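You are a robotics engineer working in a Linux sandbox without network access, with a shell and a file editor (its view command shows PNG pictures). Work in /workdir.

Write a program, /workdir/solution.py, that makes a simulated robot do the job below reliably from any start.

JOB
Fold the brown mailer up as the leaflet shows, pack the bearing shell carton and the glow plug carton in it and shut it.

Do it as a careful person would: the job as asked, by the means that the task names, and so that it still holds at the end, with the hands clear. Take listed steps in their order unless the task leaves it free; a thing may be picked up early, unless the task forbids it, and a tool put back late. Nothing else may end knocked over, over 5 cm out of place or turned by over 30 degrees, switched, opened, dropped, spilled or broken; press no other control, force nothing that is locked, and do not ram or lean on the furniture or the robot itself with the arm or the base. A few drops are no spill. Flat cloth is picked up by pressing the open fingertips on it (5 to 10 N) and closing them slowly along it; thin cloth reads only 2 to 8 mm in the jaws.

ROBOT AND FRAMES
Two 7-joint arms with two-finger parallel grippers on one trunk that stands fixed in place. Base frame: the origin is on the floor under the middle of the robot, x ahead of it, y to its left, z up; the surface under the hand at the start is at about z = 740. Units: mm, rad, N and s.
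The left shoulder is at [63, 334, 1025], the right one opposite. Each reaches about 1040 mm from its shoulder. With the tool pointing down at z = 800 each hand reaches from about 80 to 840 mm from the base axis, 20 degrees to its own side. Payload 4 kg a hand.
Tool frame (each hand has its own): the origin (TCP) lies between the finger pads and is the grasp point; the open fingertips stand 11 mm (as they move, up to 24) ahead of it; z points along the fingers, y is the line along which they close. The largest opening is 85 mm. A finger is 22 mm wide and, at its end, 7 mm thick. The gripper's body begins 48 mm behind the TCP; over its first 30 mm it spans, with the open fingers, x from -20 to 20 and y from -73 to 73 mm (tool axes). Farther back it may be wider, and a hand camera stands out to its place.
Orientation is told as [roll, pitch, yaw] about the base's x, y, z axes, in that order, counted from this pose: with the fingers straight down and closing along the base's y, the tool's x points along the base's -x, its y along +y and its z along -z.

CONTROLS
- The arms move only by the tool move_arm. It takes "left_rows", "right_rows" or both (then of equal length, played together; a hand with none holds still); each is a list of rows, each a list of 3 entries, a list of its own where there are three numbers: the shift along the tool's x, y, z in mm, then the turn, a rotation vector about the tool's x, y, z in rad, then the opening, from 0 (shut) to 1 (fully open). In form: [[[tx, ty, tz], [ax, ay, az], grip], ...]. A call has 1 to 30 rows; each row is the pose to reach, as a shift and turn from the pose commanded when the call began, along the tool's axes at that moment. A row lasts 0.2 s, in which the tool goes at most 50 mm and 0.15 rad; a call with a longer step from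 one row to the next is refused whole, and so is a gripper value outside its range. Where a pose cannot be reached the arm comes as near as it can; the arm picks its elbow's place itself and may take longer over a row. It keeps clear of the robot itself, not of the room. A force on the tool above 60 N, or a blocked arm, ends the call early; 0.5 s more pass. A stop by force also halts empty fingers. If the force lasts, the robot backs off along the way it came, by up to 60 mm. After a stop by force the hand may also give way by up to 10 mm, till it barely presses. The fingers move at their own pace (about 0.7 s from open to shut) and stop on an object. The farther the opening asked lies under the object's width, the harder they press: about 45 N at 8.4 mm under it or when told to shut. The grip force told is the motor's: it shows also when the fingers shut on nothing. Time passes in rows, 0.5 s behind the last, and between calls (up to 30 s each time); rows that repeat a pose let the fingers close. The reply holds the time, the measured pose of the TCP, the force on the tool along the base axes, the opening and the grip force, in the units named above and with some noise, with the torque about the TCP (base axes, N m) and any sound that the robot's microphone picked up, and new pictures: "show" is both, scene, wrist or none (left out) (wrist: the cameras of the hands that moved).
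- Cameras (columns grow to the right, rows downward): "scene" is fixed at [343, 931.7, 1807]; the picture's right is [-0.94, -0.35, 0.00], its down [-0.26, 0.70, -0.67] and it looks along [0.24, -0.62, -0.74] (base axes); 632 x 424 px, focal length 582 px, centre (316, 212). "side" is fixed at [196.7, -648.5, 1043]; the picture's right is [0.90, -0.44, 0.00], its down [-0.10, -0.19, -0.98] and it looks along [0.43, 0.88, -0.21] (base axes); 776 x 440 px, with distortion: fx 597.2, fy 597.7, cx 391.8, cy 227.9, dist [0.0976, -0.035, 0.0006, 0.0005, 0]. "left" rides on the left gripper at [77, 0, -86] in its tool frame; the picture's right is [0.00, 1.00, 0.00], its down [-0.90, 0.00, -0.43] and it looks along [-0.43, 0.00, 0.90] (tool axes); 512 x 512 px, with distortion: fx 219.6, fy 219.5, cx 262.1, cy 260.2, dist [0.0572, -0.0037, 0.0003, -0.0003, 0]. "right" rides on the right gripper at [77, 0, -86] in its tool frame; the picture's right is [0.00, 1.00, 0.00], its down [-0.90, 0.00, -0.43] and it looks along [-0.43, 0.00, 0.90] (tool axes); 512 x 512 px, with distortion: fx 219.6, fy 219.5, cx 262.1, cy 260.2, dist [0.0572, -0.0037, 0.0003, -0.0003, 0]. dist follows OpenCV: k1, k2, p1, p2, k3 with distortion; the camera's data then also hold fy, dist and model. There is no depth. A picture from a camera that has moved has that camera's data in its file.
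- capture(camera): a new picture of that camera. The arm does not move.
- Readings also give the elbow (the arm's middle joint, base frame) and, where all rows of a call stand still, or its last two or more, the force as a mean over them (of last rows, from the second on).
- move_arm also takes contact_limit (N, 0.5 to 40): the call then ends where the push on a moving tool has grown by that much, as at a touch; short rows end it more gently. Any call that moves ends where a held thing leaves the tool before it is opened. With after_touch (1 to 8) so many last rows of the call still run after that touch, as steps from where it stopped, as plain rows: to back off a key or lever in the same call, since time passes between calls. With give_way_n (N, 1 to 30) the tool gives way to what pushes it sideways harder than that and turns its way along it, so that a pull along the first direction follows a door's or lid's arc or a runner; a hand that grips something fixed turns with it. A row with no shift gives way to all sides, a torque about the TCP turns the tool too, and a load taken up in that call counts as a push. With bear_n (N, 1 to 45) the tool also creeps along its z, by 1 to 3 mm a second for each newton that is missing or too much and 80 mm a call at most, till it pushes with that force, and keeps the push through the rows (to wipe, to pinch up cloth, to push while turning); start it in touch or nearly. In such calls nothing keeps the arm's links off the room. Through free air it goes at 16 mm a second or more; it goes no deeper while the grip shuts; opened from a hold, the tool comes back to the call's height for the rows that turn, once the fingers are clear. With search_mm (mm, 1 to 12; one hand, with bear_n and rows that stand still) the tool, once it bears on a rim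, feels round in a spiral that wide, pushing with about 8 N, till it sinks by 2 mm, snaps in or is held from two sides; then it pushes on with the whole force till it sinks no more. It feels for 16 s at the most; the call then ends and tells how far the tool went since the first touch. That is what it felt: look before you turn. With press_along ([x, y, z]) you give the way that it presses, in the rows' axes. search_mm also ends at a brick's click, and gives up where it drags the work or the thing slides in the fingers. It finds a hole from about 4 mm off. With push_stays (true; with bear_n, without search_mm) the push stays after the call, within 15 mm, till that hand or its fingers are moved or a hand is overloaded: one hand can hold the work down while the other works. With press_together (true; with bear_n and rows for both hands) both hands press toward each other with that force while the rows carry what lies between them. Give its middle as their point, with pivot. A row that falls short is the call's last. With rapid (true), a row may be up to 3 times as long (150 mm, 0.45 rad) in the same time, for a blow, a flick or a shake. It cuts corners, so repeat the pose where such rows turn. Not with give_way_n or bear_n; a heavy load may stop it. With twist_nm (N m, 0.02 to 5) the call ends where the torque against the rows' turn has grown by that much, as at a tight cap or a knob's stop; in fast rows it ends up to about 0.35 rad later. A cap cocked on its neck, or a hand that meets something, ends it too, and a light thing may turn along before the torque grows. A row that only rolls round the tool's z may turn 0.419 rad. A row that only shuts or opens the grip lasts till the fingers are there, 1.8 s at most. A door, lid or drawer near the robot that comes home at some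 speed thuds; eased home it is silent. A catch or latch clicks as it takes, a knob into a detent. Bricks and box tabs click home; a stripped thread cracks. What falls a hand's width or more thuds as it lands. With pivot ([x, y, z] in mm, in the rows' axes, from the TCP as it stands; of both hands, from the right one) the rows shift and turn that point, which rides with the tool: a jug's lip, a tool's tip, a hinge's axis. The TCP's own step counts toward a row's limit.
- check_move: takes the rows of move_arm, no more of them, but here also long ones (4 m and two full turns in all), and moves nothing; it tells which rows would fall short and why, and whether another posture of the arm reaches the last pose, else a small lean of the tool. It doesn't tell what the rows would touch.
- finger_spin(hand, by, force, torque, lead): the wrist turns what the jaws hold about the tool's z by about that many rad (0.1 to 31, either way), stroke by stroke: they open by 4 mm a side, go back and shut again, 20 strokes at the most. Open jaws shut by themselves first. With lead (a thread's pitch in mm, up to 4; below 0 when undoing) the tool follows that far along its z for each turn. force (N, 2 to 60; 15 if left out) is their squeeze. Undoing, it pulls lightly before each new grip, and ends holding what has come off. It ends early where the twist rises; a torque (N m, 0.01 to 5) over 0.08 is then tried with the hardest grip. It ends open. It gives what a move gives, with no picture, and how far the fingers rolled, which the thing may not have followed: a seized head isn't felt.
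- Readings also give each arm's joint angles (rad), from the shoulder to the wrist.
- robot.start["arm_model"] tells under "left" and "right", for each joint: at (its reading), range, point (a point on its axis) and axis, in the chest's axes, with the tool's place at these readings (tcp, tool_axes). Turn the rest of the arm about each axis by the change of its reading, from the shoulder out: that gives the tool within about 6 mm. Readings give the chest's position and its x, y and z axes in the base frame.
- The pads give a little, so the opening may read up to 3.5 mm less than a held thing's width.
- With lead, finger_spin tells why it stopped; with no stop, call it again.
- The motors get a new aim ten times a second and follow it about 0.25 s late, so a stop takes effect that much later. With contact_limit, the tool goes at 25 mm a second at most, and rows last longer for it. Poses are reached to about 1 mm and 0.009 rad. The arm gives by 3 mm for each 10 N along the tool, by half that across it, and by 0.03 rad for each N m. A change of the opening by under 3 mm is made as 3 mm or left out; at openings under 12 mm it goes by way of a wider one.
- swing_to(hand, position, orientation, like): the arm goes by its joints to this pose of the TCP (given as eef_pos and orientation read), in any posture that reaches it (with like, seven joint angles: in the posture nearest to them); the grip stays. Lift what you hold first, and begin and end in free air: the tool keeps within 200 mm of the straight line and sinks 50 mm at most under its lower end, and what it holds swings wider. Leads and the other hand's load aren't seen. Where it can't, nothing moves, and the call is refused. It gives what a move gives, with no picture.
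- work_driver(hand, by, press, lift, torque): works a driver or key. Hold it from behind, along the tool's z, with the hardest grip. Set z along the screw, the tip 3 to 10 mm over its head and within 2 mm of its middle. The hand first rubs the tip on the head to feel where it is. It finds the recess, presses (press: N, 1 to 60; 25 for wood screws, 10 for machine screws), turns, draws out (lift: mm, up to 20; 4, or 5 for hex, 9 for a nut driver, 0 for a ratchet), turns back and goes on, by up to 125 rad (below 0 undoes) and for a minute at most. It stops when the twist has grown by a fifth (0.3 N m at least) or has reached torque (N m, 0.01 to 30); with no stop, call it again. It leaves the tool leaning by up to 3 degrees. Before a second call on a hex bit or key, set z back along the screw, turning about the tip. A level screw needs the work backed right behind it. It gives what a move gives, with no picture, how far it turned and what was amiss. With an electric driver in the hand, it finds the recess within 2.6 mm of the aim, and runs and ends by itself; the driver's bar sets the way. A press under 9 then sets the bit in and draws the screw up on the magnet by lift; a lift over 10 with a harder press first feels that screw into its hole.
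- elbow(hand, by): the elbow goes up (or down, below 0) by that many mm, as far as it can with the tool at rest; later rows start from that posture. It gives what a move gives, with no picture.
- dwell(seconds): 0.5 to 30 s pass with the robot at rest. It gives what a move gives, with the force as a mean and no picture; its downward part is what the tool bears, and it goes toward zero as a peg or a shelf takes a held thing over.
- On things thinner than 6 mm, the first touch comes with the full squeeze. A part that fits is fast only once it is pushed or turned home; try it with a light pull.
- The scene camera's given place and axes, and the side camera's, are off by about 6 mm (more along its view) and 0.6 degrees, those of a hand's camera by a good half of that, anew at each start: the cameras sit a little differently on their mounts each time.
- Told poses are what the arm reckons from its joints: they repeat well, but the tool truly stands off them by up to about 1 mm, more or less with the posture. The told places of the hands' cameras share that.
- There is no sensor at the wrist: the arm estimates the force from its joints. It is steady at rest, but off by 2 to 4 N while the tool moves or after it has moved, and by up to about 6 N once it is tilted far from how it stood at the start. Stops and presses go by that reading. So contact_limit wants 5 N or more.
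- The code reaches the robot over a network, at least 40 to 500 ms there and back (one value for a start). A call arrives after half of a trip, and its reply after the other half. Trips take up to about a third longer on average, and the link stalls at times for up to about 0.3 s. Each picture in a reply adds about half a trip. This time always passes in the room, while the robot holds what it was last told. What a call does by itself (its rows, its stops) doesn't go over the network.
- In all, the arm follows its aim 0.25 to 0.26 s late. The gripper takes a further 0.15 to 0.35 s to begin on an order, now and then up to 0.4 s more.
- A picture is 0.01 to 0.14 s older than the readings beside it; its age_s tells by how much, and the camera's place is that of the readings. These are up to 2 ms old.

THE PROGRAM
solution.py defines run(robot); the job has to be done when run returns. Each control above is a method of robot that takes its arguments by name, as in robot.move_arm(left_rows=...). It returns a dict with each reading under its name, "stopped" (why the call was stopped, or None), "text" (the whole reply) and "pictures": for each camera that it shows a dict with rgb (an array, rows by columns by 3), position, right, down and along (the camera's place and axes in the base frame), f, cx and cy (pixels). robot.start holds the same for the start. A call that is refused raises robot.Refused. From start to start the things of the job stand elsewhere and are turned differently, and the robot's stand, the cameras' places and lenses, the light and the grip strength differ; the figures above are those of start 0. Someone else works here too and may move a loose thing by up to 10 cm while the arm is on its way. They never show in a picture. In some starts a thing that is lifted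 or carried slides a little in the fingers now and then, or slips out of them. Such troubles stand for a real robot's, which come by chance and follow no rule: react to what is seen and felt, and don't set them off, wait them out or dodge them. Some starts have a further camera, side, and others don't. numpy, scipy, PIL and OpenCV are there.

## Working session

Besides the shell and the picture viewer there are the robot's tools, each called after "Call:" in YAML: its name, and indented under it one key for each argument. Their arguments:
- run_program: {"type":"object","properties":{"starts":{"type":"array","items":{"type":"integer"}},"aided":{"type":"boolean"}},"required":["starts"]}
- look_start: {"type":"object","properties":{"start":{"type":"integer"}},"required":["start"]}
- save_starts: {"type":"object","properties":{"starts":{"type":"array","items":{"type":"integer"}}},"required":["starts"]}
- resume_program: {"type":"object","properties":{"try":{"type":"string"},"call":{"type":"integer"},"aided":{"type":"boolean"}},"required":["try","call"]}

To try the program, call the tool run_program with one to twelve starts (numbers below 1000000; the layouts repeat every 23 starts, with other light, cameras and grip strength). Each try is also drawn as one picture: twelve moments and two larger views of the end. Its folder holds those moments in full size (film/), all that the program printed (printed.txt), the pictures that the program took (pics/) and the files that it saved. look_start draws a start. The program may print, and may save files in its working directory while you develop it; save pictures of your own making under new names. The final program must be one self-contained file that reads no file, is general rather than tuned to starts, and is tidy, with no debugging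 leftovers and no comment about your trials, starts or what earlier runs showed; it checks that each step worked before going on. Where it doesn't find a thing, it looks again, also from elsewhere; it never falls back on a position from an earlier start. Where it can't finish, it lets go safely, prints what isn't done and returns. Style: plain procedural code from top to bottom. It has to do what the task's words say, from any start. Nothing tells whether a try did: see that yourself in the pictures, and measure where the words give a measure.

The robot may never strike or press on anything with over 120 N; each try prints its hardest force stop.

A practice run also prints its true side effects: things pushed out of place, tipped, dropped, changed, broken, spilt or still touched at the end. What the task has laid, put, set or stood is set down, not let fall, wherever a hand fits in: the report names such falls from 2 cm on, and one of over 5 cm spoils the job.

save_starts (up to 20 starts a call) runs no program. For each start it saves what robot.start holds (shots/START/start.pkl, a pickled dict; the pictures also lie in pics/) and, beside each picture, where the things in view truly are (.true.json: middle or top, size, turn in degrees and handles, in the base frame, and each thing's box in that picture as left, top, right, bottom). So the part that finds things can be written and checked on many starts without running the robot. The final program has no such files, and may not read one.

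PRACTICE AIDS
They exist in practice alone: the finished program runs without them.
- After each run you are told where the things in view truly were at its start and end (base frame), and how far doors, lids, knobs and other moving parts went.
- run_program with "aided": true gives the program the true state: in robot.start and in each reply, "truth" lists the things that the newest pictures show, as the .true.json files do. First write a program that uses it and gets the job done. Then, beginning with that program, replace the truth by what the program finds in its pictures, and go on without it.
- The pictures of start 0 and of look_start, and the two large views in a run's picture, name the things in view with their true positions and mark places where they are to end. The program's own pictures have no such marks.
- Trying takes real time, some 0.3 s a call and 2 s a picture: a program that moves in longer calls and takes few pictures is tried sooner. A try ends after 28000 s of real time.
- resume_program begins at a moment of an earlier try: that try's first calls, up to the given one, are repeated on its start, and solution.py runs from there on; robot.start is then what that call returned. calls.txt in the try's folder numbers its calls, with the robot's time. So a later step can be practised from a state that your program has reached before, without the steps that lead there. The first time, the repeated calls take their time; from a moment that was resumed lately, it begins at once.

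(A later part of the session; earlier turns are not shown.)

```bash
cd /workdir && cat src/b_mailer.py src/d_looks.py
```

```text
# ---------------------------------------------------------------- the mailer
# Its own frame: X toward the lid, Y to the left, z up from the table. Outlines are those of the flat blank.

def both_halves(half):
    return [(x, -y) for x, y in half[::-1]] + half


def panel_table():
    """name: (parent, a point on its crease, the crease's axis, outline); parents come first."""
    panels = {'base': (None, (0, 0), EX, both_halves([(64, 103), (-64, 103)])),
              'front': ('base', (-64, 0), EY, both_halves([(-64, 99.5), (-131.5, 99.5), (-131.5, 10), (-124, 7), (-121, 1)])),
              'back': ('base', (64, 0), -EY, both_halves([(132, 99.5), (64, 99.5)])),
              'lid': ('back', (132, 0), -EY, both_halves([(255, 91.5), (132, 91.5)])),
              'flap': ('lid', (255, 0), -EY, both_halves([(314.5, 62), (312.5, 73), (304.5, 84), (291, 87), (255, 87)]))}
    for s in (1, -1):
        ear = [(67, 99.5), (128, 99.5), (126, 134), (113.5, 158), (71, 158), (67, 154)]
        for name, parent, y, outline in (
                ('front ear', 'front', 99.5, [(-x, y) for x, y in ear]),
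                ('back ear', 'back', 99.5, ear),
                ('outer', 'base', 103, [(-64, 103), (64, 103), (64, 171), (-64, 171)]),
                ('top', ('outer', s), 171, [(-60, 171), (60, 171), (60, 178), (-60, 178)]),
                ('inner', ('top', s), 178, [(-60, 178), (60, 178), (57, 243), (-57, 243)]),
                ('wing', 'lid', 91.5, [(135, 91.5), (247, 91.5), (228, 149), (187.5, 149), (167, 138), (151, 125),
                                       (141, 113), (136, 100)])):
            panels[name, s] = (parent, (0, s * y), s * EX, [(x, s * y) for x, y in outline])
    return panels


PANELS = panel_table()
HINGES = list(PANELS)[1:]
CORNERS = np.array([[*corner, 1.5] for panel in PANELS.values() for corner in panel[3]])
CORNER_PANEL = np.array([number for number, panel in enumerate(PANELS.values()) for _ in panel[3]])
PANEL_MIDDLE = np.array([CORNERS[CORNER_PANEL == number].mean(0) for number in range(len(PANELS))])
EAR = {1: 'back ear', -1: 'front ear'}
MAP_ORIGIN = (150, 260)
TABLE_COLOUR = (-0.10, 0.14)         # log of red to green and of green to blue


def fold(angles):
    """For each panel the rotation and shift that take the flat blank to the folded one."""
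    placed = {None: (np.eye(3), np.zeros(3))}
    for name, (parent, point, axis, _) in PANELS.items():
        R, t = placed[parent]
        bent, point = turn(axis, angles.get(name, 0.0)), np.array([*point, 1.5])
        placed[name] = (R @ bent, R @ (point - bent @ point) + t)
    return placed


def to_base(point):
    return state['mailer'][0] + state['mailer'][1] @ np.asarray(point, float)


def along(direction):
    return state['mailer'][1] @ np.asarray(direction, float)


def to_mailer(point):
    return state['mailer'][1].T @ (point - state['mailer'][0])


def slope(degrees):
    """The direction that rises so steeply toward the lid's side."""
    return np.array([cosd(degrees), 0, sind(degrees)])


def tips(point, fingers, camera, grip=0.0, at=(0, 0)):
    """The pose that puts a spot of the fingertips' plane on a point given in the mailer's frame."""
    R = state['mailer'][1] @ axes(fingers, camera)
    return to_base(point) - R @ [at[0], at[1], reach_of_tips(grip)], R, grip


def finger(point, fingers, camera, toward, gap, skin=0.0):
    """The same for the inner edge of one fingertip, the one toward a direction; skin is counted outward from it."""
    sign = np.sign(axes(fingers, camera)[:, 1] @ toward)
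    return tips(point, fingers, camera, gap / 85, (0, sign * (gap / 2 + skin)))


def tipped(pose, s, degrees, Y=160):
    """The pose once the mailer is tipped up on side s, about a line that far out on the other side."""
    Q, foot = turn(along(EX), s * degrees), to_base([0, -s * Y, 0])
    return (foot + Q @ (pose[0] - foot), Q @ pose[1], *pose[2:])


# Size, colour and place in the mailer (along Y) of what is packed.
CARTONS = {'bearing shell carton': dict(size=(105, 52, 20), colour='blue', Y=-28),
           'glow plug carton': dict(size=(100, 24, 22), colour='yellow', Y=45)}


# ---------------------------------------------------------------- looking

def view(target, fingers, camera, distance):
    """An open hand that has the target in the middle of what its camera sees past the fingers."""
    R = axes(fingers, camera)
    return target - R @ [35, 0, distance], R, 1.0


def take_picture(hand):
    wait(0.5)
    return prepare(state['robot'].capture(camera=hand)['pictures'][hand], hand)


def picture_from(s, pose):
    take_posture(HAND[s], [pose])
    picture = take_picture(HAND[s])
    go_to_rest(HAND[s])
    return picture


def overview(s, x=470, y=230):
    return picture_from(s, view(np.array([x, s * y, state['table']]), -UP, s * EY, 420))


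def side_view(s, way):
    """A view of the mailer from side s; further ways look from other places."""
    ahead, aside, distance = ((0.1, 0.7, 320), (0.3, 0.35, 360), (-0.1, 0.3, 420))[way]
    return picture_from(s, view(to_base([10, 0, 70]), along([ahead, -s * aside, -1]), along(s * EY), distance))


def free_side():
    return -state['holder'] if state['holder'] else 1 if to_base([-400, 0, 0])[1] < 0 else -1


def look_at_mailer(s=0):
    """Measure the mailer's place and folds. Look again where it has moved, and from elsewhere where it is not seen."""
    s, misses = s or free_side(), 0
    for _ in range(6):
        picture = side_view(s, misses % 3)
        frame, angles = fit_mailer(picture)
        if not is_seen(picture, frame, angles):
            misses += 1
            s = -s if misses == 3 and not state['holder'] else s
        elif moved_by(frame) > 40:
            state['mailer'] = frame
        else:
            state.update(mailer=frame, angles=angles, expected={})
            return
    raise Trouble('the mailer cannot be made out')


def check_place(hand):
    """A last look from where the hand is, to see that the mailer still lies where it did."""
    picture = take_picture(hand)
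    frame, angles = fit_mailer(picture)
    if moved_by(frame) > 16 or support(picture, frame, angles)[1] > 0.1:
        raise Trouble('the mailer has been moved')


def see_carton(name, pictures):
    carton = find_carton(pictures, name)
    state[name] = carton or dict(state[name], astray=True)
    return carton


def look_for_carton(name):
    """Look from above at the place where the carton was last, then over both halves of the table."""
    x, y = state[name]['centre']
    s = 1 if y > 0 else -1
    for place in ((s, min(x, 600), abs(y)), (s, 470, 230), (-s, 470, 230), (s, 560, 420), (-s, 560, 420)):
        if see_carton(name, [overview(*place)]):
            return
    raise Trouble('the %s cannot be found' % name)


# ---------------------------------------------------------------- the survey

def bare_table(pictures):
    return np.max([from_above(picture, 'table', state['table']) for picture in pictures], 0) > 0.5


def free_spot(bare, wanted):
    """The spot nearest to the wanted one that has bare table all round it."""
    room = 2 * cv2.distanceTransform(cv2.medianBlur(bare.astype(np.uint8), 5), cv2.DIST_L2, 3)
    cost = np.linalg.norm((PLAN - wanted) * [1, 2], axis=2) + 10 * np.maximum(0, 85 - room)
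    return PLAN.reshape(-1, 2)[cost.argmin()]


def feel_table(s, spot):
    hand, R = HAND[s], axes(-UP, s * EY)
    touch = np.array([*spot, state['table'] + reach_of_tips(0)]), R, 0.0
    take_posture(hand, [shifted(touch, 200 * UP), touch])
    move_freely(hand, [shifted(touch, 50 * UP)])
    if not move(hand, [shifted(touch, -50 * UP)], step=5, contact_limit=8):
        raise Trouble('the table was not felt')
    state['table'] = pose_of(hand)[0][2] - reach_of_tips(0)
    go_to_rest(hand, 30 * UP, 150 * UP)


def survey():
    """Find the table's edge and height, room to work, the blank and the cartons; calibrate the cameras on the blank."""
    state.update({hand + ' mount': np.zeros(6) for hand in SIDE})
    pictures = [overview(1), overview(-1)]
    bare = bare_table(pictures)
    edge = PLAN[0, (bare.mean(0) > 0.4 * bare.mean(0).max()).argmax(), 0]
    state['ahead'] = np.interp(edge, [210, 260, 360, 460], [380, 430, 430, 515])
    feel_table(-1, free_spot(bare, [edge + 120, -400]))
    state['mailer'] = np.array([520, 80, state['table']]), np.eye(3)
    for search in ((300, 30, 180, 10), (24, 6, 8, 2)):
        state['mailer'] = rough_places(pictures, state['angles'], frames_round(state['mailer'], *search), 1)[0]
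    for s in (1, -1):
        pictures += [picture_from(s, view(to_base([60, 0, 0]), fingers, camera, 360))
                     for fingers, camera in (([0.1, -s * 0.7, -1], s * EY), ([0.45, -s * 0.1, -1], -EX))]
    calibrate(pictures)
    if not all(is_seen(picture, state['mailer'], state['angles']) for picture in pictures):
        raise Trouble('the blank cannot be made out')
    bare = bare_table(pictures)
    for name in CARTONS:
        state[name] = dict(centre=np.array([edge + 150, 450 * np.sign(CARTONS[name]['Y'])]))
        if not see_carton(name, pictures):
            look_for_carton(name)
        bare |= np.linalg.norm(PLAN - state[name]['centre'], axis=2) < 75
    state['spots'] = {s: free_spot(bare, [np.clip(480, edge + 100, edge + 150), s * 460]) for s in (1, -1)}
    state['surveyed'] = True
```

```bash
cd /workdir && cat src/e_folds.py
```

```text
# ---------------------------------------------------------------- holding the mailer

def place_for(s):
    """Where the hand of side s reaches its half best: turned and shifted a little away from it."""
    return np.array([state['ahead'], -s * 25, state['table']]), turn(UP, -s * 14)


def flat_place():
    """Where the left hand can lead the lid over from the flat."""
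    return np.array([state['ahead'], 10, state['table']]), turn(UP, np.interp(state['ahead'], [430, 510], [-12, 6]))


def carried(pose, place):
    """The pose of a hand on the mailer once the mailer has been brought to that place."""
    Q = place[1] @ state['mailer'][1].T
    return place[0] + Q @ (pose[0] - state['mailer'][0]), Q @ pose[1]


def front_grasp(s, angle):
    """Fingers of the hand of side s shut on the front wall, which stands at that angle."""
    wall, depth = slope(180 - angle), 38 if state['packed'] else 30
    return tips(np.array([-64, s * 45, 1.5]) + depth * wall, -(cosd(10) * wall + sind(10) * s * EY), s * EY)


def leaning(pose, degrees):
    """The pose of the holding hand once it has bent the front wall in by that much more."""
    Q, crease = turn(along(EY), degrees), to_base([-64, 0, 1.5])
    return crease + Q @ (pose[0] - crease), Q @ pose[1]


def pinches(hand):
    return 1.2 < gap_of(hand) < 8


def check_pinch(hand, what):
    if not pinches(hand):
        raise Trouble('%s is not between the fingers' % what)


def take_front_wall(s, place):
    hand, angle = HAND[s], state['angles']['front']
    grasp, there = front_grasp(s, angle), carried(front_grasp(s, 88), place)
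    above = (*drawn_back(grasp, 65)[:2], 0.5)
    take_posture(hand, [shifted(above, 150 * UP), above, grasp, there, (there[0], there[1] @ turn(EY, 11)),
                        (there[0], turn(place[1] @ EY, -18) @ there[1])])
    move_freely(hand, [shifted(above, 30 * UP)])
    check_place(hand)
    move_freely(hand, [drawn_back(grasp, 50)], 0.5)
    move_freely(hand, [grasp], 0.5, step=10, contact_limit=10)
    set_grip(hand, 0)
    check_pinch(hand, 'the front wall')
    state['holder'], state['hold'] = s, leaning(grasp, 88 - angle)
    state['angles']['front'] = 88


def let_go(s):
    """Open a hand that pinches card and take it away."""
    hand = HAND[s]
    set_grip(hand, 0.4)
    if state['holder'] == s:
        state['holder'] = 0
    go_to_rest(hand, -70 * pose_of(hand)[1][:, 2], 130 * UP)


def hold_at(s, place):
    """Have the hand of side s hold the mailer by its front wall at that place."""
    if state['holder'] == -s:
        let_go(-s)
        look_at_mailer(s)
    fresh = not state['holder']
    if fresh:
        take_front_wall(s, place)
    for _ in range(3):
        there = carried(state['hold'], place)
        if not fresh and np.linalg.norm(there[0] - state['hold'][0]) < 12 and along(EX) @ place[1][:, 0] > cosd(5):
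            return
        insist(HAND[s], there, step=10, swing=0.04)
        check_pinch(HAND[s], 'the front wall')
        state['mailer'], state['hold'], fresh = place, there, False
        look_at_mailer()
        if np.linalg.norm(front_grasp(s, 88)[0] - there[0]) > 20:
            raise Trouble('the front wall is held at the wrong place')


def hold_to(pose):
    hand = HAND[state['holder']]
    insist(hand, pose, step=6, swing=0.03)
    check_pinch(hand, 'the front wall')


def insist(hand, pose, **how):
    """Go on to a pose even where card giving way between the fingers is taken for a lost load."""
    for _ in range(4):
        if not move(hand, [pose], loaded=True, **how) or 'left the tool' not in state['last']['stopped']:
            return


def press(hand, pose, newtons, drag=(0, 0, 0)):
    """Set the fingertips down and keep pressing; drag is a sideways preload on what they press."""
    move_freely(hand, [shifted(pose, 10 * UP)])
    if not move(hand, [shifted(pose, -8 * UP)], step=5, contact_limit=6):
        raise Trouble('there is nothing under the fingers')
    idle = force_on(hand)
    how = dict(bear_n=newtons + idle[2], push_stays=True, press_along=(pose[1].T @ -UP).tolist())
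    play(hand, [pose_of(hand)] * 7, **how)
    for _ in range(3):
        miss = (along(drag) + force_on(hand) - idle) * [1, 1, 0]
        if np.linalg.norm(miss) < 2.5:
            break
        play(hand, [shifted(pose_of(hand), miss * k / 8) for k in (1, 2, 3, 4, 4)], **how)


# ---------------------------------------------------------------- walls and ears

def on_base(s):
    return tips([36, s * 10, 3], [-sind(10), 0, -cosd(10)], EX, 1.0, (11, 0))


def before_front_wall(s, X, z, lean=0.0, aside=0.0):
    """Shut fingers with their flat side toward the lid; they may lean back, and aside to their own side."""
    return tips([X, s * 25, z], [sind(lean), -s * sind(aside), -cosd(lean)], -slope(lean), 0, (-11, 0))


def front_sweep(s, aside):
    """The fingers' way from behind the half-raised front wall to where it is bent far in."""
    poses = [before_front_wall(s, -100, 56, 0, aside / 2), before_front_wall(s, -80, 56, 0, aside)]
    for angle in (90, *np.linspace(100, 143, 6)):
        X, _, z = [-64, 0, 1.5] + np.interp(angle, [90, 100], [50, 45]) * slope(180 - angle) + 1.5 * slope(270 - angle)
        poses.append(before_front_wall(s, X, z, min(20, angle / 2 - 40), aside))
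    return poses


def lift_front_edge(s, angle):
    """Push against the cut edge of the front wall, toward its crease, and take the edge up by friction."""
    hand, start = HAND[s], before_front_wall(s, -72 - 68 * cosd(angle), 0)
    move_freely(hand, [shifted(start, 10 * UP)])
    move(hand, [shifted(start, -8 * UP)], step=5, contact_limit=6)
    push = 20 - force_on(hand) @ along(EX)
    if not move(hand, [shifted(pose_of(hand), along([16, 0, 0.5]))], step=3, contact_limit=7):
        raise Trouble('the front edge was not met')
    R = start[1]
    play(hand, [pose_of(hand)] * 4, bear_n=push, press_along=(R.T @ along(slope(-angle))).tolist())
    for low in np.arange(angle, 50, 10):
        p = pose_of(hand)[0] - 68 * along(slope(180 - low))
        arc = np.linspace(low, low + 10, 8 if low == angle else 4)[1:]
        play(hand, [(p + 68 * along(slope(180 - a)), R) for a in arc],
             bear_n=push, press_along=(R.T @ along(slope(-low - 10))).tolist())


def fold_front_wall():
    """One hand pins the base; the other lifts the wall and bends it so far that it springs back upright."""
    def pinning(s):
        return [shifted(on_base(s), [-50, 0, 110]), shifted(on_base(s), 40 * UP), on_base(s)]

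    def lifting(s, aside):
        start = before_front_wall(s, -72 - 68 * cosd(angle), 0)
        return [shifted(start, 160 * UP), start, *front_sweep(s, aside)]

    def leeway(way):
        pin = best_posture(HAND[-way[0]], pinning(way[0]))
        return min(pin[0], best_posture(HAND[way[0]], lifting(*way), pin[2])[0])

    angle = max(0, state['angles']['front'])
    s, aside = max(((-1, 0), (1, 0), (-1, 18), (1, 18)), key=leeway)
    hand, other = HAND[s], HAND[-s]
    take_posture(other, pinning(s))
    move_freely(other, pinning(s)[1:2])
    press(other, on_base(s), 40, -11 * EX)
    take_posture(hand, lifting(s, aside))
    check_place(hand)
    state['expected'] = {'front': 83}
    if angle < 55:
        lift_front_edge(s, angle)
    else:
        move_freely(hand, [before_front_wall(s, -125, 56)])
    sweep = front_sweep(s, aside)
    move_freely(hand, sweep, step=8)
    wait(6)
    move(hand, [*sweep[-2:2:-1], before_front_wall(s, -100, 50, 0, aside)], step=10)
    go_to_rest(hand, 150 * UP)
    go_to_rest(other, 25 * UP, [-20, 0, 100])
    look_at_mailer()


def wing_grasp(back, lid, bend=25.0, sink=0.0):
    """Left fingers shut on the left wing, with back wall and lid at these slopes and the wing bent in."""
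    wing = cosd(bend) * EY + sind(bend) * slope(lid + 90)
    point = np.array([64, 92, 1.5 - sink]) + 68 * slope(back) + 62 * slope(lid) + 12 * wing
    return tips(point, -(sind(10) * slope(lid) + cosd(10) * wing), slope(lid))


def leading_over(back, lid=None):
    if lid is None:
        lid = np.interp(back, [0, 30, 90, 110], [0, 42, 105, 114]) + max(0, back - 140) * 0.3
    return wing_grasp(back, lid, np.interp(back, [45, 100], [25, 0]), np.interp(back, [100, 145], [0, 7]))


def fold_back_wall():
    """The right hand tips the blank up, the left takes the lid by its wing and leads the wall over."""
    hold_at(-1, flat_place())
    back, lid = state['angles']['back'], lid_slope()
    tip = np.interp(68 * sind(back) + 62 * sind(lid), [10, 45], [11, 0])
    hold = leaning(state['hold'], -2)
    hold_to(tipped(hold, 1, tip))
    grasp = tipped(leading_over(back, lid), 1, tip, 125)
    beside = (*shifted(grasp, along([5, 60, 20]))[:2], 0.6)
    slopes = np.linspace(max(30, back + 10), 154, 31)
    take_posture('left', [shifted(beside, along([-40, 0, 100])), beside, grasp, *map(leading_over, slopes[::3])])
    move_freely('left', [beside])
    state['expected'] = {'back': 77, 'lid': 1, ('wing', 1): -4, ('back ear', 1): -12, ('back ear', -1): -12}
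    move_freely('left', [grasp], 0.6, step=12)
    set_grip('left', 0)
    check_pinch('left', 'the wing')
    parts = np.linspace(0, 1, 16)[1:]
    play_hands({'right': [tipped(hold, 1, tip * (1 - k)) for k in parts],
                'left': [tipped(leading_over(back + (slopes[0] - back) * k, lid + (slopes[0] + 12 - lid) * k),
                                1, tip * (1 - k), 125) for k in parts]}, loaded=True)
    play_hands({'right': [leaning(hold, np.interp(back, [90, 125], [0, -16])) for back in slopes[1:]],
                'left': [leading_over(back) for back in slopes[1:]]}, loaded=True)
    check_pinch('left', 'the wing')
    wait(6)
    move('left', [wing_grasp(125, 112, 0), wing_grasp(100, 112, -12), wing_grasp(86, 112, -22)],
         loaded=True, step=8, swing=0.06)
    wait(3)
    move('left', [wing_grasp(86, 86, -4)], loaded=True, step=8, swing=0.06)
    hold_to(state['hold'])
    let_go(1)
    look_at_mailer()


def behind_ear(end, s, angle):
    """Shut fingers against the outside of an ear that is bent that far; end is 1 at the back and -1 at the front."""
    ear = np.array([-end * sind(angle), s * cosd(angle), 0])
    outward = np.array([end * cosd(angle), s * sind(angle), 0])
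    fingers = -unit([np.interp(angle, [60, 140], [0, -0.36]) if end > 0 else 0.1, s * 0.62, 0.76])
    half = 1.5 + np.abs(outward @ axes(fingers, s * EY)) @ [11, 7, 0]
    return tips(np.array([end * 64, s * 99.5, 24]) + 46 * ear + half * outward, fingers, s * EY)


def fold_ear(end, s):
    """Sweep an ear well past its place and hold it there, so that it springs back to about square."""
    hand = HAND[s]
    hold_at(-s, place_for(s))
    start = shifted(behind_ear(end, s, 0), along([end * 38, 0, 0]))
    sweep = [behind_ear(end, s, angle) for angle in np.linspace(0, 152 if end > 0 else 146, 12)]
    take_posture(hand, [shifted(start, along([0, s * 100, 130])), start, *sweep])
    state['expected'] = {(EAR[end], s): 83}
    move_freely(hand, [start])
    move_freely(hand, sweep, step=12)
    wait(5)
    move(hand, [behind_ear(end, s, angle) for angle in (125, 100, 80)], step=20)
    go_to_rest(hand, along([0, s * 30, 10]), along([0, s * 90, 120]))
    look_at_mailer()


# ---------------------------------------------------------------- side walls

def on_side(s, Y, z, lean, gap, skin):
    return finger([-10, s * Y, z], [0, -s * sind(lean), -cosd(lean)], -EX, -s * EY, gap, skin)


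def rolling_over(s, bend):
    """The inner finger on the inner wall, which is bent that far from upright; the other backs the outer wall."""
    r, top = np.interp(bend, [35, 70, 90, 125, 180], [48, 36, 36, 46, 43]), min(0.75 * bend, 70)
    Y = 103 - 7 * sind(top) - r * sind(bend) + 1.5 * cosd(bend)
    z = 69.5 + 7 * cosd(top) + r * cosd(bend) + 1.5 * sind(bend)
    lean, skin = np.interp(bend, [70, 160], [30, 0]), np.interp(bend, [50, 70], [7, 0])
    gap = (104.5 + np.interp(bend, [55, 110, 160], [14, 3, 0.5]) - Y) / cosd(lean) - skin
    return on_side(s, Y, z, lean, np.interp(bend, [35, 55], [55, gap]), skin)


def astride_side(s, z):
    """Fingers on both faces of a side wall, slanted so that the palm can reach its top."""
    return tips([20 + min(0, z - 14) / 6, s * 99.5, z], [sind(28), 0, -cosd(28)], -EX, 0.15)


def roll_side(s):
    """Hook a finger under the tipped-up side, raise it and roll it over the ears."""
    hand = HAND[s]
    hook = tipped(on_side(s, 225, -26, 55, 0, 7), s, 10)
    beside = shifted(hook, along([0, s * 45, 10]))
    rising = [on_side(s, 103 + 122 * cosd(a), 1.5 + 122 * sind(a), np.interp(a, [20, 90], [45, 30]),
                      np.interp(a, [30, 85], [0, 55]), 7) for a in np.linspace(24, 102, 27)]
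    rolling = [rolling_over(s, bend) for bend in np.linspace(35, 176, 40)]
    take_posture(hand, [shifted(beside, 150 * UP), beside, hook, *rising[::3], *rolling[::3], astride_side(s, 12)])
    hold_to(tipped(state['hold'], s, 10))
    move_freely(hand, [beside])
    move_freely(hand, [hook, rising[0]], step=11)
    hold_to(state['hold'])
    for part in (rising + rolling[:13], rolling[13:26], rolling[26:]):
        play(hand, part, loaded=True)
    if gap_of(hand) > 16:
        move(hand, [shifted(rolling[-1], 8 * UP)], loaded=True, step=3)


def fold_side(s):
    """Roll a side wall over and press on its top till both of its tabs have clicked into the base."""
    hand, wall = HAND[s], [(name, s) for name in ('outer', 'top', 'inner')]
    hold_at(-s, place_for(s))
    rolled = sum(state['angles'][name] for name in wall) > 240
    state.update(clicks=0, expected={'back': 88, **dict.fromkeys(wall, 90)})
    if rolled:
        over = [(*astride_side(s, z)[:2], 0.55) for z in (200, 90, 40)]
        take_posture(hand, [*over, astride_side(s, 12)])
        move_freely(hand, over[1:], step=15)
    else:
        roll_side(s)
    insist(hand, astride_side(s, 26), step=5, swing=0.04)
    for _ in range(6):
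        clicked = state['clicks'] >= 2
        insist(hand, astride_side(s, -3), step=2.5)
        if not clicked:
            set_grip(hand, 0)
            wait(1)
            set_grip(hand, 0.15)
        wait(2)
        insist(hand, astride_side(s, 20), step=5)
        if clicked:
            break
    set_grip(hand, 0.3)
    go_to_rest(hand, 75 * UP, along([0, s * 60, 110]))
    state['angles'].update({(ear, s): 90 for ear in EAR.values()})
    look_at_mailer()
    if stands(wall[0], 82) and sum(state['angles'][name] for name in wall) > 250 and (state['clicks'] >= 2 or rolled):
        state['angles'].update(dict.fromkeys(wall, 90))
        state['locked'].append(s)


# ---------------------------------------------------------------- the lid

def on_lid(lid, out):
    """The point that far out on the lid's centre line when the lid has that slope."""
    return np.array([64, 0, 1.5]) + 68 * slope(state['angles']['back']) + out * slope(lid)


def lid_slope():
    return state['angles']['back'] + state['angles']['lid']


def flap_grasp(s, angle):
    flap = slope(lid_slope() + angle)
    return tips(on_lid(lid_slope(), 123) + 26 * flap + s * 60 * EY, -(cosd(25) * s * EY + sind(25) * flap), flap)


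def crease_flap(s):
    """Take the tuck flap by its side edge and bend it in."""
    hand = HAND[s]
    hold_at(-s, place_for(s))
    bending = [flap_grasp(s, angle) for angle in np.linspace(state['angles']['flap'], 102, 8)]
    beside = (*drawn_back(bending[0], 70)[:2], 0.7)
    take_posture(hand, [shifted(beside, 80 * UP), beside, *bending])
    move_freely(hand, [beside])
    move_freely(hand, bending[:1], 0.7, step=15)
    set_grip(hand, 0)
    check_pinch(hand, 'the flap')
    state['expected'] = {'flap': 58}
    move(hand, bending, loaded=True, step=10)
    wait(4)
    move(hand, [flap_grasp(s, 80), flap_grasp(s, 60)], loaded=True, step=10)
    let_go(s)
    look_at_mailer()


def on_wing(s, lid, angle):
    """The front finger on the outside of a wing that is bent that far; the other comes to lie behind the lid."""
    lid += np.interp(angle, [-20, 10, 50, 90], [0, 12, 10, 0])
    inward = slope(lid + 90)
    out, off = 42 * sind(angle) - 1.5 * cosd(angle), 42 * cosd(angle) + 1.5 * sind(angle)
    skin = np.interp(angle, [80, 100], [7, 0])
    gap = np.interp(angle, [20, 80, 105, 140], [20, 50, out + 14, out + 1.5])
    point = on_lid(lid, 55) + s * (91.5 + off + 4.6 * np.interp(angle, [60, 100], [0, 1])) * EY + out * inward
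    return finger(point, -(cosd(25) * s * EY + sind(25) * slope(lid)), slope(lid), inward, gap, skin)


def fold_wing(s):
    """Roll a wing over with the open fingers and pinch it toward the lid, so that it springs back to square."""
    hand = HAND[s]
    hold_at(-s, place_for(s))
    lid = lid_slope()
    start = shifted(on_wing(s, lid, -20), along([12, 0, 0]))
    rolling = [on_wing(s, lid, angle) for angle in np.linspace(-20, 160, 37)]
    take_posture(hand, [shifted(start, along([0, s * 70, 100])), shifted(start, along([0, s * 40, 0])), *rolling[::6]])
    state['expected'] = {('wing', s): 93}
    move_freely(hand, [shifted(start, along([0, s * 40, 0])), start], step=20)
    move_freely(hand, rolling[:1], step=8)
    play(hand, rolling[1:], loaded=True)
    wait(6)
    move(hand, [on_wing(s, lid, angle) for angle in (140, 120, 105, 90)], loaded=True, step=10)
    go_to_rest(hand, along([0, s * 50, 25]), along([0, s * 30, 120]))
    look_at_mailer()


def on_side_wall(s):
    """Two fingertips on the outer edge of a side wall, clear of the lid's way."""
    return tips([0, s * 104.5, 71], [0, -s * sind(20), -cosd(20)], s * EY, 1.0, (-4, 0))


def on_flap(s, lid, flap):
    """The front finger on the outside of the tuck flap; the other comes down on the lid as that nears its place."""
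    down, lean = np.interp(lid, [155, 165], [33, 24]), np.interp(lid, [150, 165], [15, 6])
    point = on_lid(lid, 123) + down * slope(lid + flap) + 1.5 * slope(lid + flap - 90) - s * 10 * EY
    return finger(point, [sind(lean), 0, -cosd(lean)], s * EY, -EX, 60)


def shut_lid(s):
    """One hand holds the mailer down; the other leads the lid by its flap, tucks the flap in and presses."""
    hand, other = HAND[s], HAND[-s]
    if state['holder'] or moved_by(place_for(s)) > 40:
        hold_at(-s, place_for(s))
        let_go(-s)
        look_at_mailer(-s)
    pin = on_side_wall(-s)
    take_posture(other, [shifted(pin, along([0, -s * 40, 200])), shifted(pin, along([0, -s * 15, 40])), pin])
    move_freely(other, [shifted(pin, along([0, -s * 20, 70]))])
    check_place(other)
    press(other, pin, 30)
    look_at_mailer(s)
    if np.linalg.norm(on_side_wall(-s)[0] - pose_of(other)[0]) > 14:
        raise Trouble('the side wall is not under the fingers')
    lid, bent = lid_slope(), state['angles']['flap']
    stages = [*(lid + max(4, 146 - lid) * np.array([0, 0.27, 0.8, 1, 1.1])), 165]
    leading = [on_flap(s, a, np.interp(a, stages, [bent, bent + 15, 85, 110, 110, 102])) for a in np.linspace(lid, 165, 40)]
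    take_posture(hand, [shifted(leading[0], 100 * UP), *leading[::7]])
    state['expected'] = {'lid': 180 - state['angles']['back'], 'flap': 90}
    move_freely(hand, [shifted(leading[0], 20 * UP)])
    move_freely(hand, leading[:1], step=6)
    play(hand, leading, loaded=True)
    move(hand, [shifted(leading[-1], along([-16, 0, 0]))], loaded=True, step=3)
    move(hand, [shifted(leading[-1], along([-16, 0, -22]))], loaded=True, step=3, contact_limit=25)
    wait(4)
    move(hand, [shifted(pose_of(hand), 30 * UP)], step=10)
    go_to_rest(hand, 100 * UP)
    go_to_rest(other, 25 * UP, along([0, -s * 40, 100]))
    look_at_mailer(s)
```

```bash
cd /workdir && cat src/f_pack.py src/g_main.py dev/watch.py
```

```text
# ---------------------------------------------------------------- the cartons

def carton_grasp(name, way):
    """Open fingers straight down across a carton; the camera stands over the end that points along way."""
    carton, width = state[name], state[name]['size'][1]
    lengthwise = turn(UP, carton['yaw']) @ EX
    R = axes(-UP, lengthwise * np.sign(lengthwise @ way))
    return np.array([*carton['centre'], state['table'] + 5 + reach_of_tips(width / 85)]), R, (width + 28) / 85


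def holds(hand, name):
    return abs(gap_of(hand) - state[name]['size'][1]) < 2.6


def pick_up(hand, name, way_on):
    """Take a carton with a light grip; way_on gives the poses that follow a grasp. Returns the grasp and these."""
    def leeway(way):
        grasp = carton_grasp(name, way)
        return min(0.25, best_posture(hand, [shifted(grasp, 280 * UP), grasp, *way_on(grasp)])[0]) - 0.05 * way[0]

    way = max((turn(UP, state[name]['yaw'] + half) @ EX for half in (0, 180)), key=leeway)
    grasp = carton_grasp(name, way)
    take_posture(hand, [shifted(grasp, 280 * UP), grasp, *way_on(grasp)])
    move_freely(hand, [shifted(grasp, 70 * UP)])
    if not see_carton(name, [take_picture(hand)]) or np.linalg.norm(carton_grasp(name, way)[0] - grasp[0]) > 25:
        raise Trouble('the %s has been moved' % name)
    grasp, state[name]['astray'] = carton_grasp(name, way), True
    move_freely(hand, [shifted(grasp, 30 * UP)])
    move(hand, [grasp], step=10, contact_limit=8)
    if pose_of(hand)[0][2] > grasp[0][2] + 6:
        raise Trouble('the fingers did not get down beside the %s' % name)
    set_grip(hand, (state[name]['size'][1] - 4) / 85)
    if not holds(hand, name):
        raise Trouble('the %s is not in the fingers' % name)
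    return [pose[:2] for pose in (grasp, *way_on(grasp))]


def lower(hand, pose):
    """Go down till what is held stands on something. Returns whether that is at the pose."""
    move(hand, [shifted(pose, -4 * UP)], step=8, contact_limit=6)
    return pose_of(hand)[0][2] < pose[0][2] + 15


def carry(hand, name, keys, into_mailer):
    """Carry a carton along the keys and set it down at the last; where that fails, take it back to the first."""
    passed = []
    try:
        for key in keys[1:-1]:
            move_freely(hand, [key], step=25)
            passed.append(key)
            if into_mailer and key is keys[-3]:
                check_place(hand)
        if not holds(hand, name) or not lower(hand, keys[-1]):
            raise Trouble('the %s could not be set down' % name)
    except Trouble:
        if holds(hand, name):
            move(hand, passed[::-1] or keys[:1], step=25)
            lower(hand, keys[0])
        raise
    finally:
        state[name]['centre'] = pose_of(hand)[0][:2]
        set_grip(hand, (state[name]['size'][1] + 10) / 85)
    move(hand, [shifted(pose_of(hand), 85 * UP)], step=25)
    move(hand, [shifted(pose_of(hand), along([-20, 0, 50]))])
    see_carton(name, [take_picture(hand)])
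    go_to_rest(hand, along([-20, 0, 130]))


def is_aside(name):
    y = state[name]['centre'][1]
    return len(state['locked']) == 2 or abs(y) > abs(state['spots'][1 if y > 0 else -1][1]) - 35


def set_aside(name):
    """Clear the room in which the blank is folded."""
    def way_on(grasp):
        end = np.array([*state['spots'][s], grasp[0][2]]), grasp[1]
        return [shifted(grasp, 15 * UP), shifted(end, 15 * UP), end]

    s = 1 if state[name]['centre'][1] > to_base([0, 0, 0])[1] else -1
    carry(HAND[s], name, pick_up(HAND[s], name, way_on), False)


def pack(name):
    """Carry a carton low over the table, round the upright lid and in from the side."""
    def way_on(grasp):
        inside = tips([3, CARTONS[name]['Y'], 8], -UP, -EX, state[name]['size'][1] / 85)[:2]
        X, out, z = to_mailer(grasp[0]) + [0, 0, 15]
        out, high, R = s * max(s * out, 270), to_mailer(inside[0])[2] + 80, inside[1]
        return [shifted(grasp, 15 * UP), (to_base([X, out, z]), grasp[1]), (to_base([-15, out, z]), grasp[1]),
                (to_base([-15, s * 270, z]), R), (to_base([-15, s * 190, high]), R),
                shifted(inside, along([-15, 0, 80])), shifted(inside, 75 * UP), inside]

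    place = np.array([state['ahead'], 0, state['table']]), np.eye(3)
    if state['holder'] or moved_by(place) > 60:
        hold_at(state['holder'] or -1, place)
        let_go(state['holder'])
        look_at_mailer()
    s = 1 if to_mailer(np.array([*state[name]['centre'], 0]))[1] > 0 else -1
    carry(HAND[s], name, pick_up(HAND[s], name, way_on), True)
    if state[name].get('astray'):
        look_for_carton(name)
    X, Y, _ = to_mailer(np.array([*state[name]['centre'], 0]))
    if abs(X) < 20 and abs(Y - CARTONS[name]['Y']) < 20:
        state['packed'].append(name)


# ---------------------------------------------------------------- the job

def withdraw():
    """Let go of the card and take both hands away, the holding one last."""
    for s in (-1, 1) if state['holder'] > 0 else (1, -1):
        hand = HAND[s]
        if s == state['holder'] and pinches(hand):
            insist(hand, state['hold'], step=6, swing=0.03)
        if pose_of(hand)[0][2] < state['table'] + 330:
            set_grip(hand, max(0.4, state[hand + ' grip']))
            go_to_rest(hand, -70 * pose_of(hand)[1][:, 2], 130 * UP)
    state['holder'] = 0


def stands(hinge, degrees):
    return state['angles'][hinge] > degrees


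def steps():
    """The job in its order: what is to be done, whether it is, and the function and arguments that do it."""
    return [('find the blank and the cartons', state['surveyed'], survey),
            *[('set the %s aside' % name, state['surveyed'] and is_aside(name), set_aside, name) for name in CARTONS],
            ('fold the front wall up', stands('front', 68), fold_front_wall),
            ('fold the back wall up', stands('back', 66), fold_back_wall),
            *[('fold the %s %s in' % (HAND[s], EAR[end]), stands((EAR[end], s), 62), fold_ear, end, s)
              for s in (1, -1) for end in (1, -1)],
            *[('lock the %s side wall' % HAND[s], s in state['locked'], fold_side, s) for s in (-1, 1)],
            *[('pack the ' + name, name in state['packed'], pack, name) for name in CARTONS],
            ('bend the tuck flap', stands('flap', 42), crease_flap, -1),
            *[('fold the %s lid wing in' % HAND[s], stands(('wing', s), 83), fold_wing, s) for s in (-1, 1)],
            ('shut the lid', lid_slope() > 173, shut_lid, 1)]


def run(robot):
    state.clear()
    state.update(robot=robot, last=robot.start, table=740.0, surveyed=False, holder=0, locked=[], packed=[],
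                 angles=dict.fromkeys(HINGES, 0.0), expected={})
    for hand in SIDE:
        state.update({hand + ' grip': 1.0, hand + ' aim': pose_of(hand)})
    tried, upset = [], False
    while True:
        try:
            if upset and state['surveyed']:
                look_at_mailer()
            for name in CARTONS:
                if state['surveyed'] and state[name].get('astray'):
                    look_for_carton(name)
            upset, left = False, [step for step in steps() if not step[1]]
            if not left or tried.count(left[0][0]) == 4:
                break
            what, _, action, *arguments = left[0]
            tried.append(what)
            action(*arguments)
        except (Trouble, robot.Refused) as trouble:
            print('Trouble:', trouble)
            withdraw()
            if upset:
                break
            upset = True
    withdraw()
    left = [step[0] for step in steps() if not step[1]]
    print('Not done: ' + ', '.join(left) if left else 'The mailer is folded, packed and shut.')

# ---- watches the real program: logs errors against the truth, saves the pictures
import pickle, traceback, time
SHOTS=[]; STAGE=['']; WORST={}
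def wrap(name):
    def deco(f):
        old=globals()[name]; globals()[name]=lambda *a,**k: f(old,*a,**k); globals()[name].__name__=name
    return deco
def yaw_of(f): return math.degrees(math.atan2(f[1][1,0],f[1][0,0]))
def nm(k): return k[:2] if isinstance(k,str) else ''.join(w[0] for w in k[0].split())+'RL'[k[1]>0]
@wrap('best_posture')
def _(old,*a,**k):
    r=old(*a,**k); state['rating']=r[0]; return r
@wrap('prepare')
def _(old,pic,hand):
    n=CNT[0]-1
    SHOTS.append(dict(pic={**pic,'rgb':cv2.imencode('.png',pic['rgb'])[1]},hand=hand,kind=traceback.extract_stack()[-4].name,stage=STAGE[0],call=n+1,truth={k:dict(t,fresh=t['seen']>n) for k,t in T.items()},believed=pickle.loads(pickle.dumps({k:v for k,v in state.items() if k not in('robot','last')})),last={k:v for k,v in state['last'].items() if k not in('pictures','truth','text')}))
    return old(pic,hand)
@wrap('fit_mailer')
def _(old,pic):
    f,a=old(pic); m=T.get('brown mailer'); sup=np.round(support(pic,f,a),2).tolist()
    if m:
        e=np.round([*((f[0][:2]-m['centre'][:2])@f[1][:2,:2]),(yaw_of(f)-m['yaw']+90)%360-180],1).tolist()
        d=' '.join(f"{nm(NAMES[k])}{a[NAMES[k]]:.0f}/{t['now']:.0f}" for k,t in T.items() if k in NAMES and t['seen']==CNT[0] and abs(a[NAMES[k]]-t['now'])>5)
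        log('FIT',len(SHOTS)-1,SHOTS[-1]['kind'],'err',e,'sup',sup,'moved',round(moved_by(f)),d)
    else: log('FIT',len(SHOTS)-1,SHOTS[-1]['kind'],'sup',sup,'moved',round(moved_by(f)),np.round(f[0][:2]),round(yaw_of(f)),' '.join(f'{nm(k)}{a[k]:.0f}' for k in loose_hinges()))
    return f,a
def report(what):
    out=[]; m=T.get('brown mailer')
    for k,v in sorted(T.items()):
        if 'now' in v and abs(v['now']-SAID.get(k,0))>2.5: out.append(f"{nm(NAMES[k])}={v['now']:.0f}"); SAID[k]=v['now']
    log('STEP',what,f'#{CNT[0]}',' '.join(out),f"|{m['centre'][0]:.0f} {m['centre'][1]:.0f} {m['yaw']+90:.0f}" if m else '')
def staged(old,*a):
    STAGE[0]=old.__name__+''.join(' '+str(x)[:4] for x in a); log('BEGIN',STAGE[0],CNT[0])
    pickle.dump({k:v for k,v in state.items() if k not in('robot','last')},open(f'state_{CNT[0]}.pkl','wb'))
    try: old(*a)
    except Exception as e:
        print('!!',STAGE[0],CNT[0]); log('TROUBLE',STAGE[0],repr(e),traceback.format_exc()[-700:]); state['robot'].capture(camera='scene'); raise
    if T: state['robot'].capture(camera='scene')
    report(STAGE[0])
for _n in 'survey set_aside fold_front_wall fold_back_wall fold_ear fold_side pack crease_flap fold_wing shut_lid'.split(): wrap(_n)(staged)
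@wrap('run')
def _(old,robot):
    state['dev hands']=[]
    try: old(Spy(robot))
    except Exception: print(traceback.format_exc()[-600:])
    pickle.dump(SHOTS,open('shots.pkl','wb'))
```

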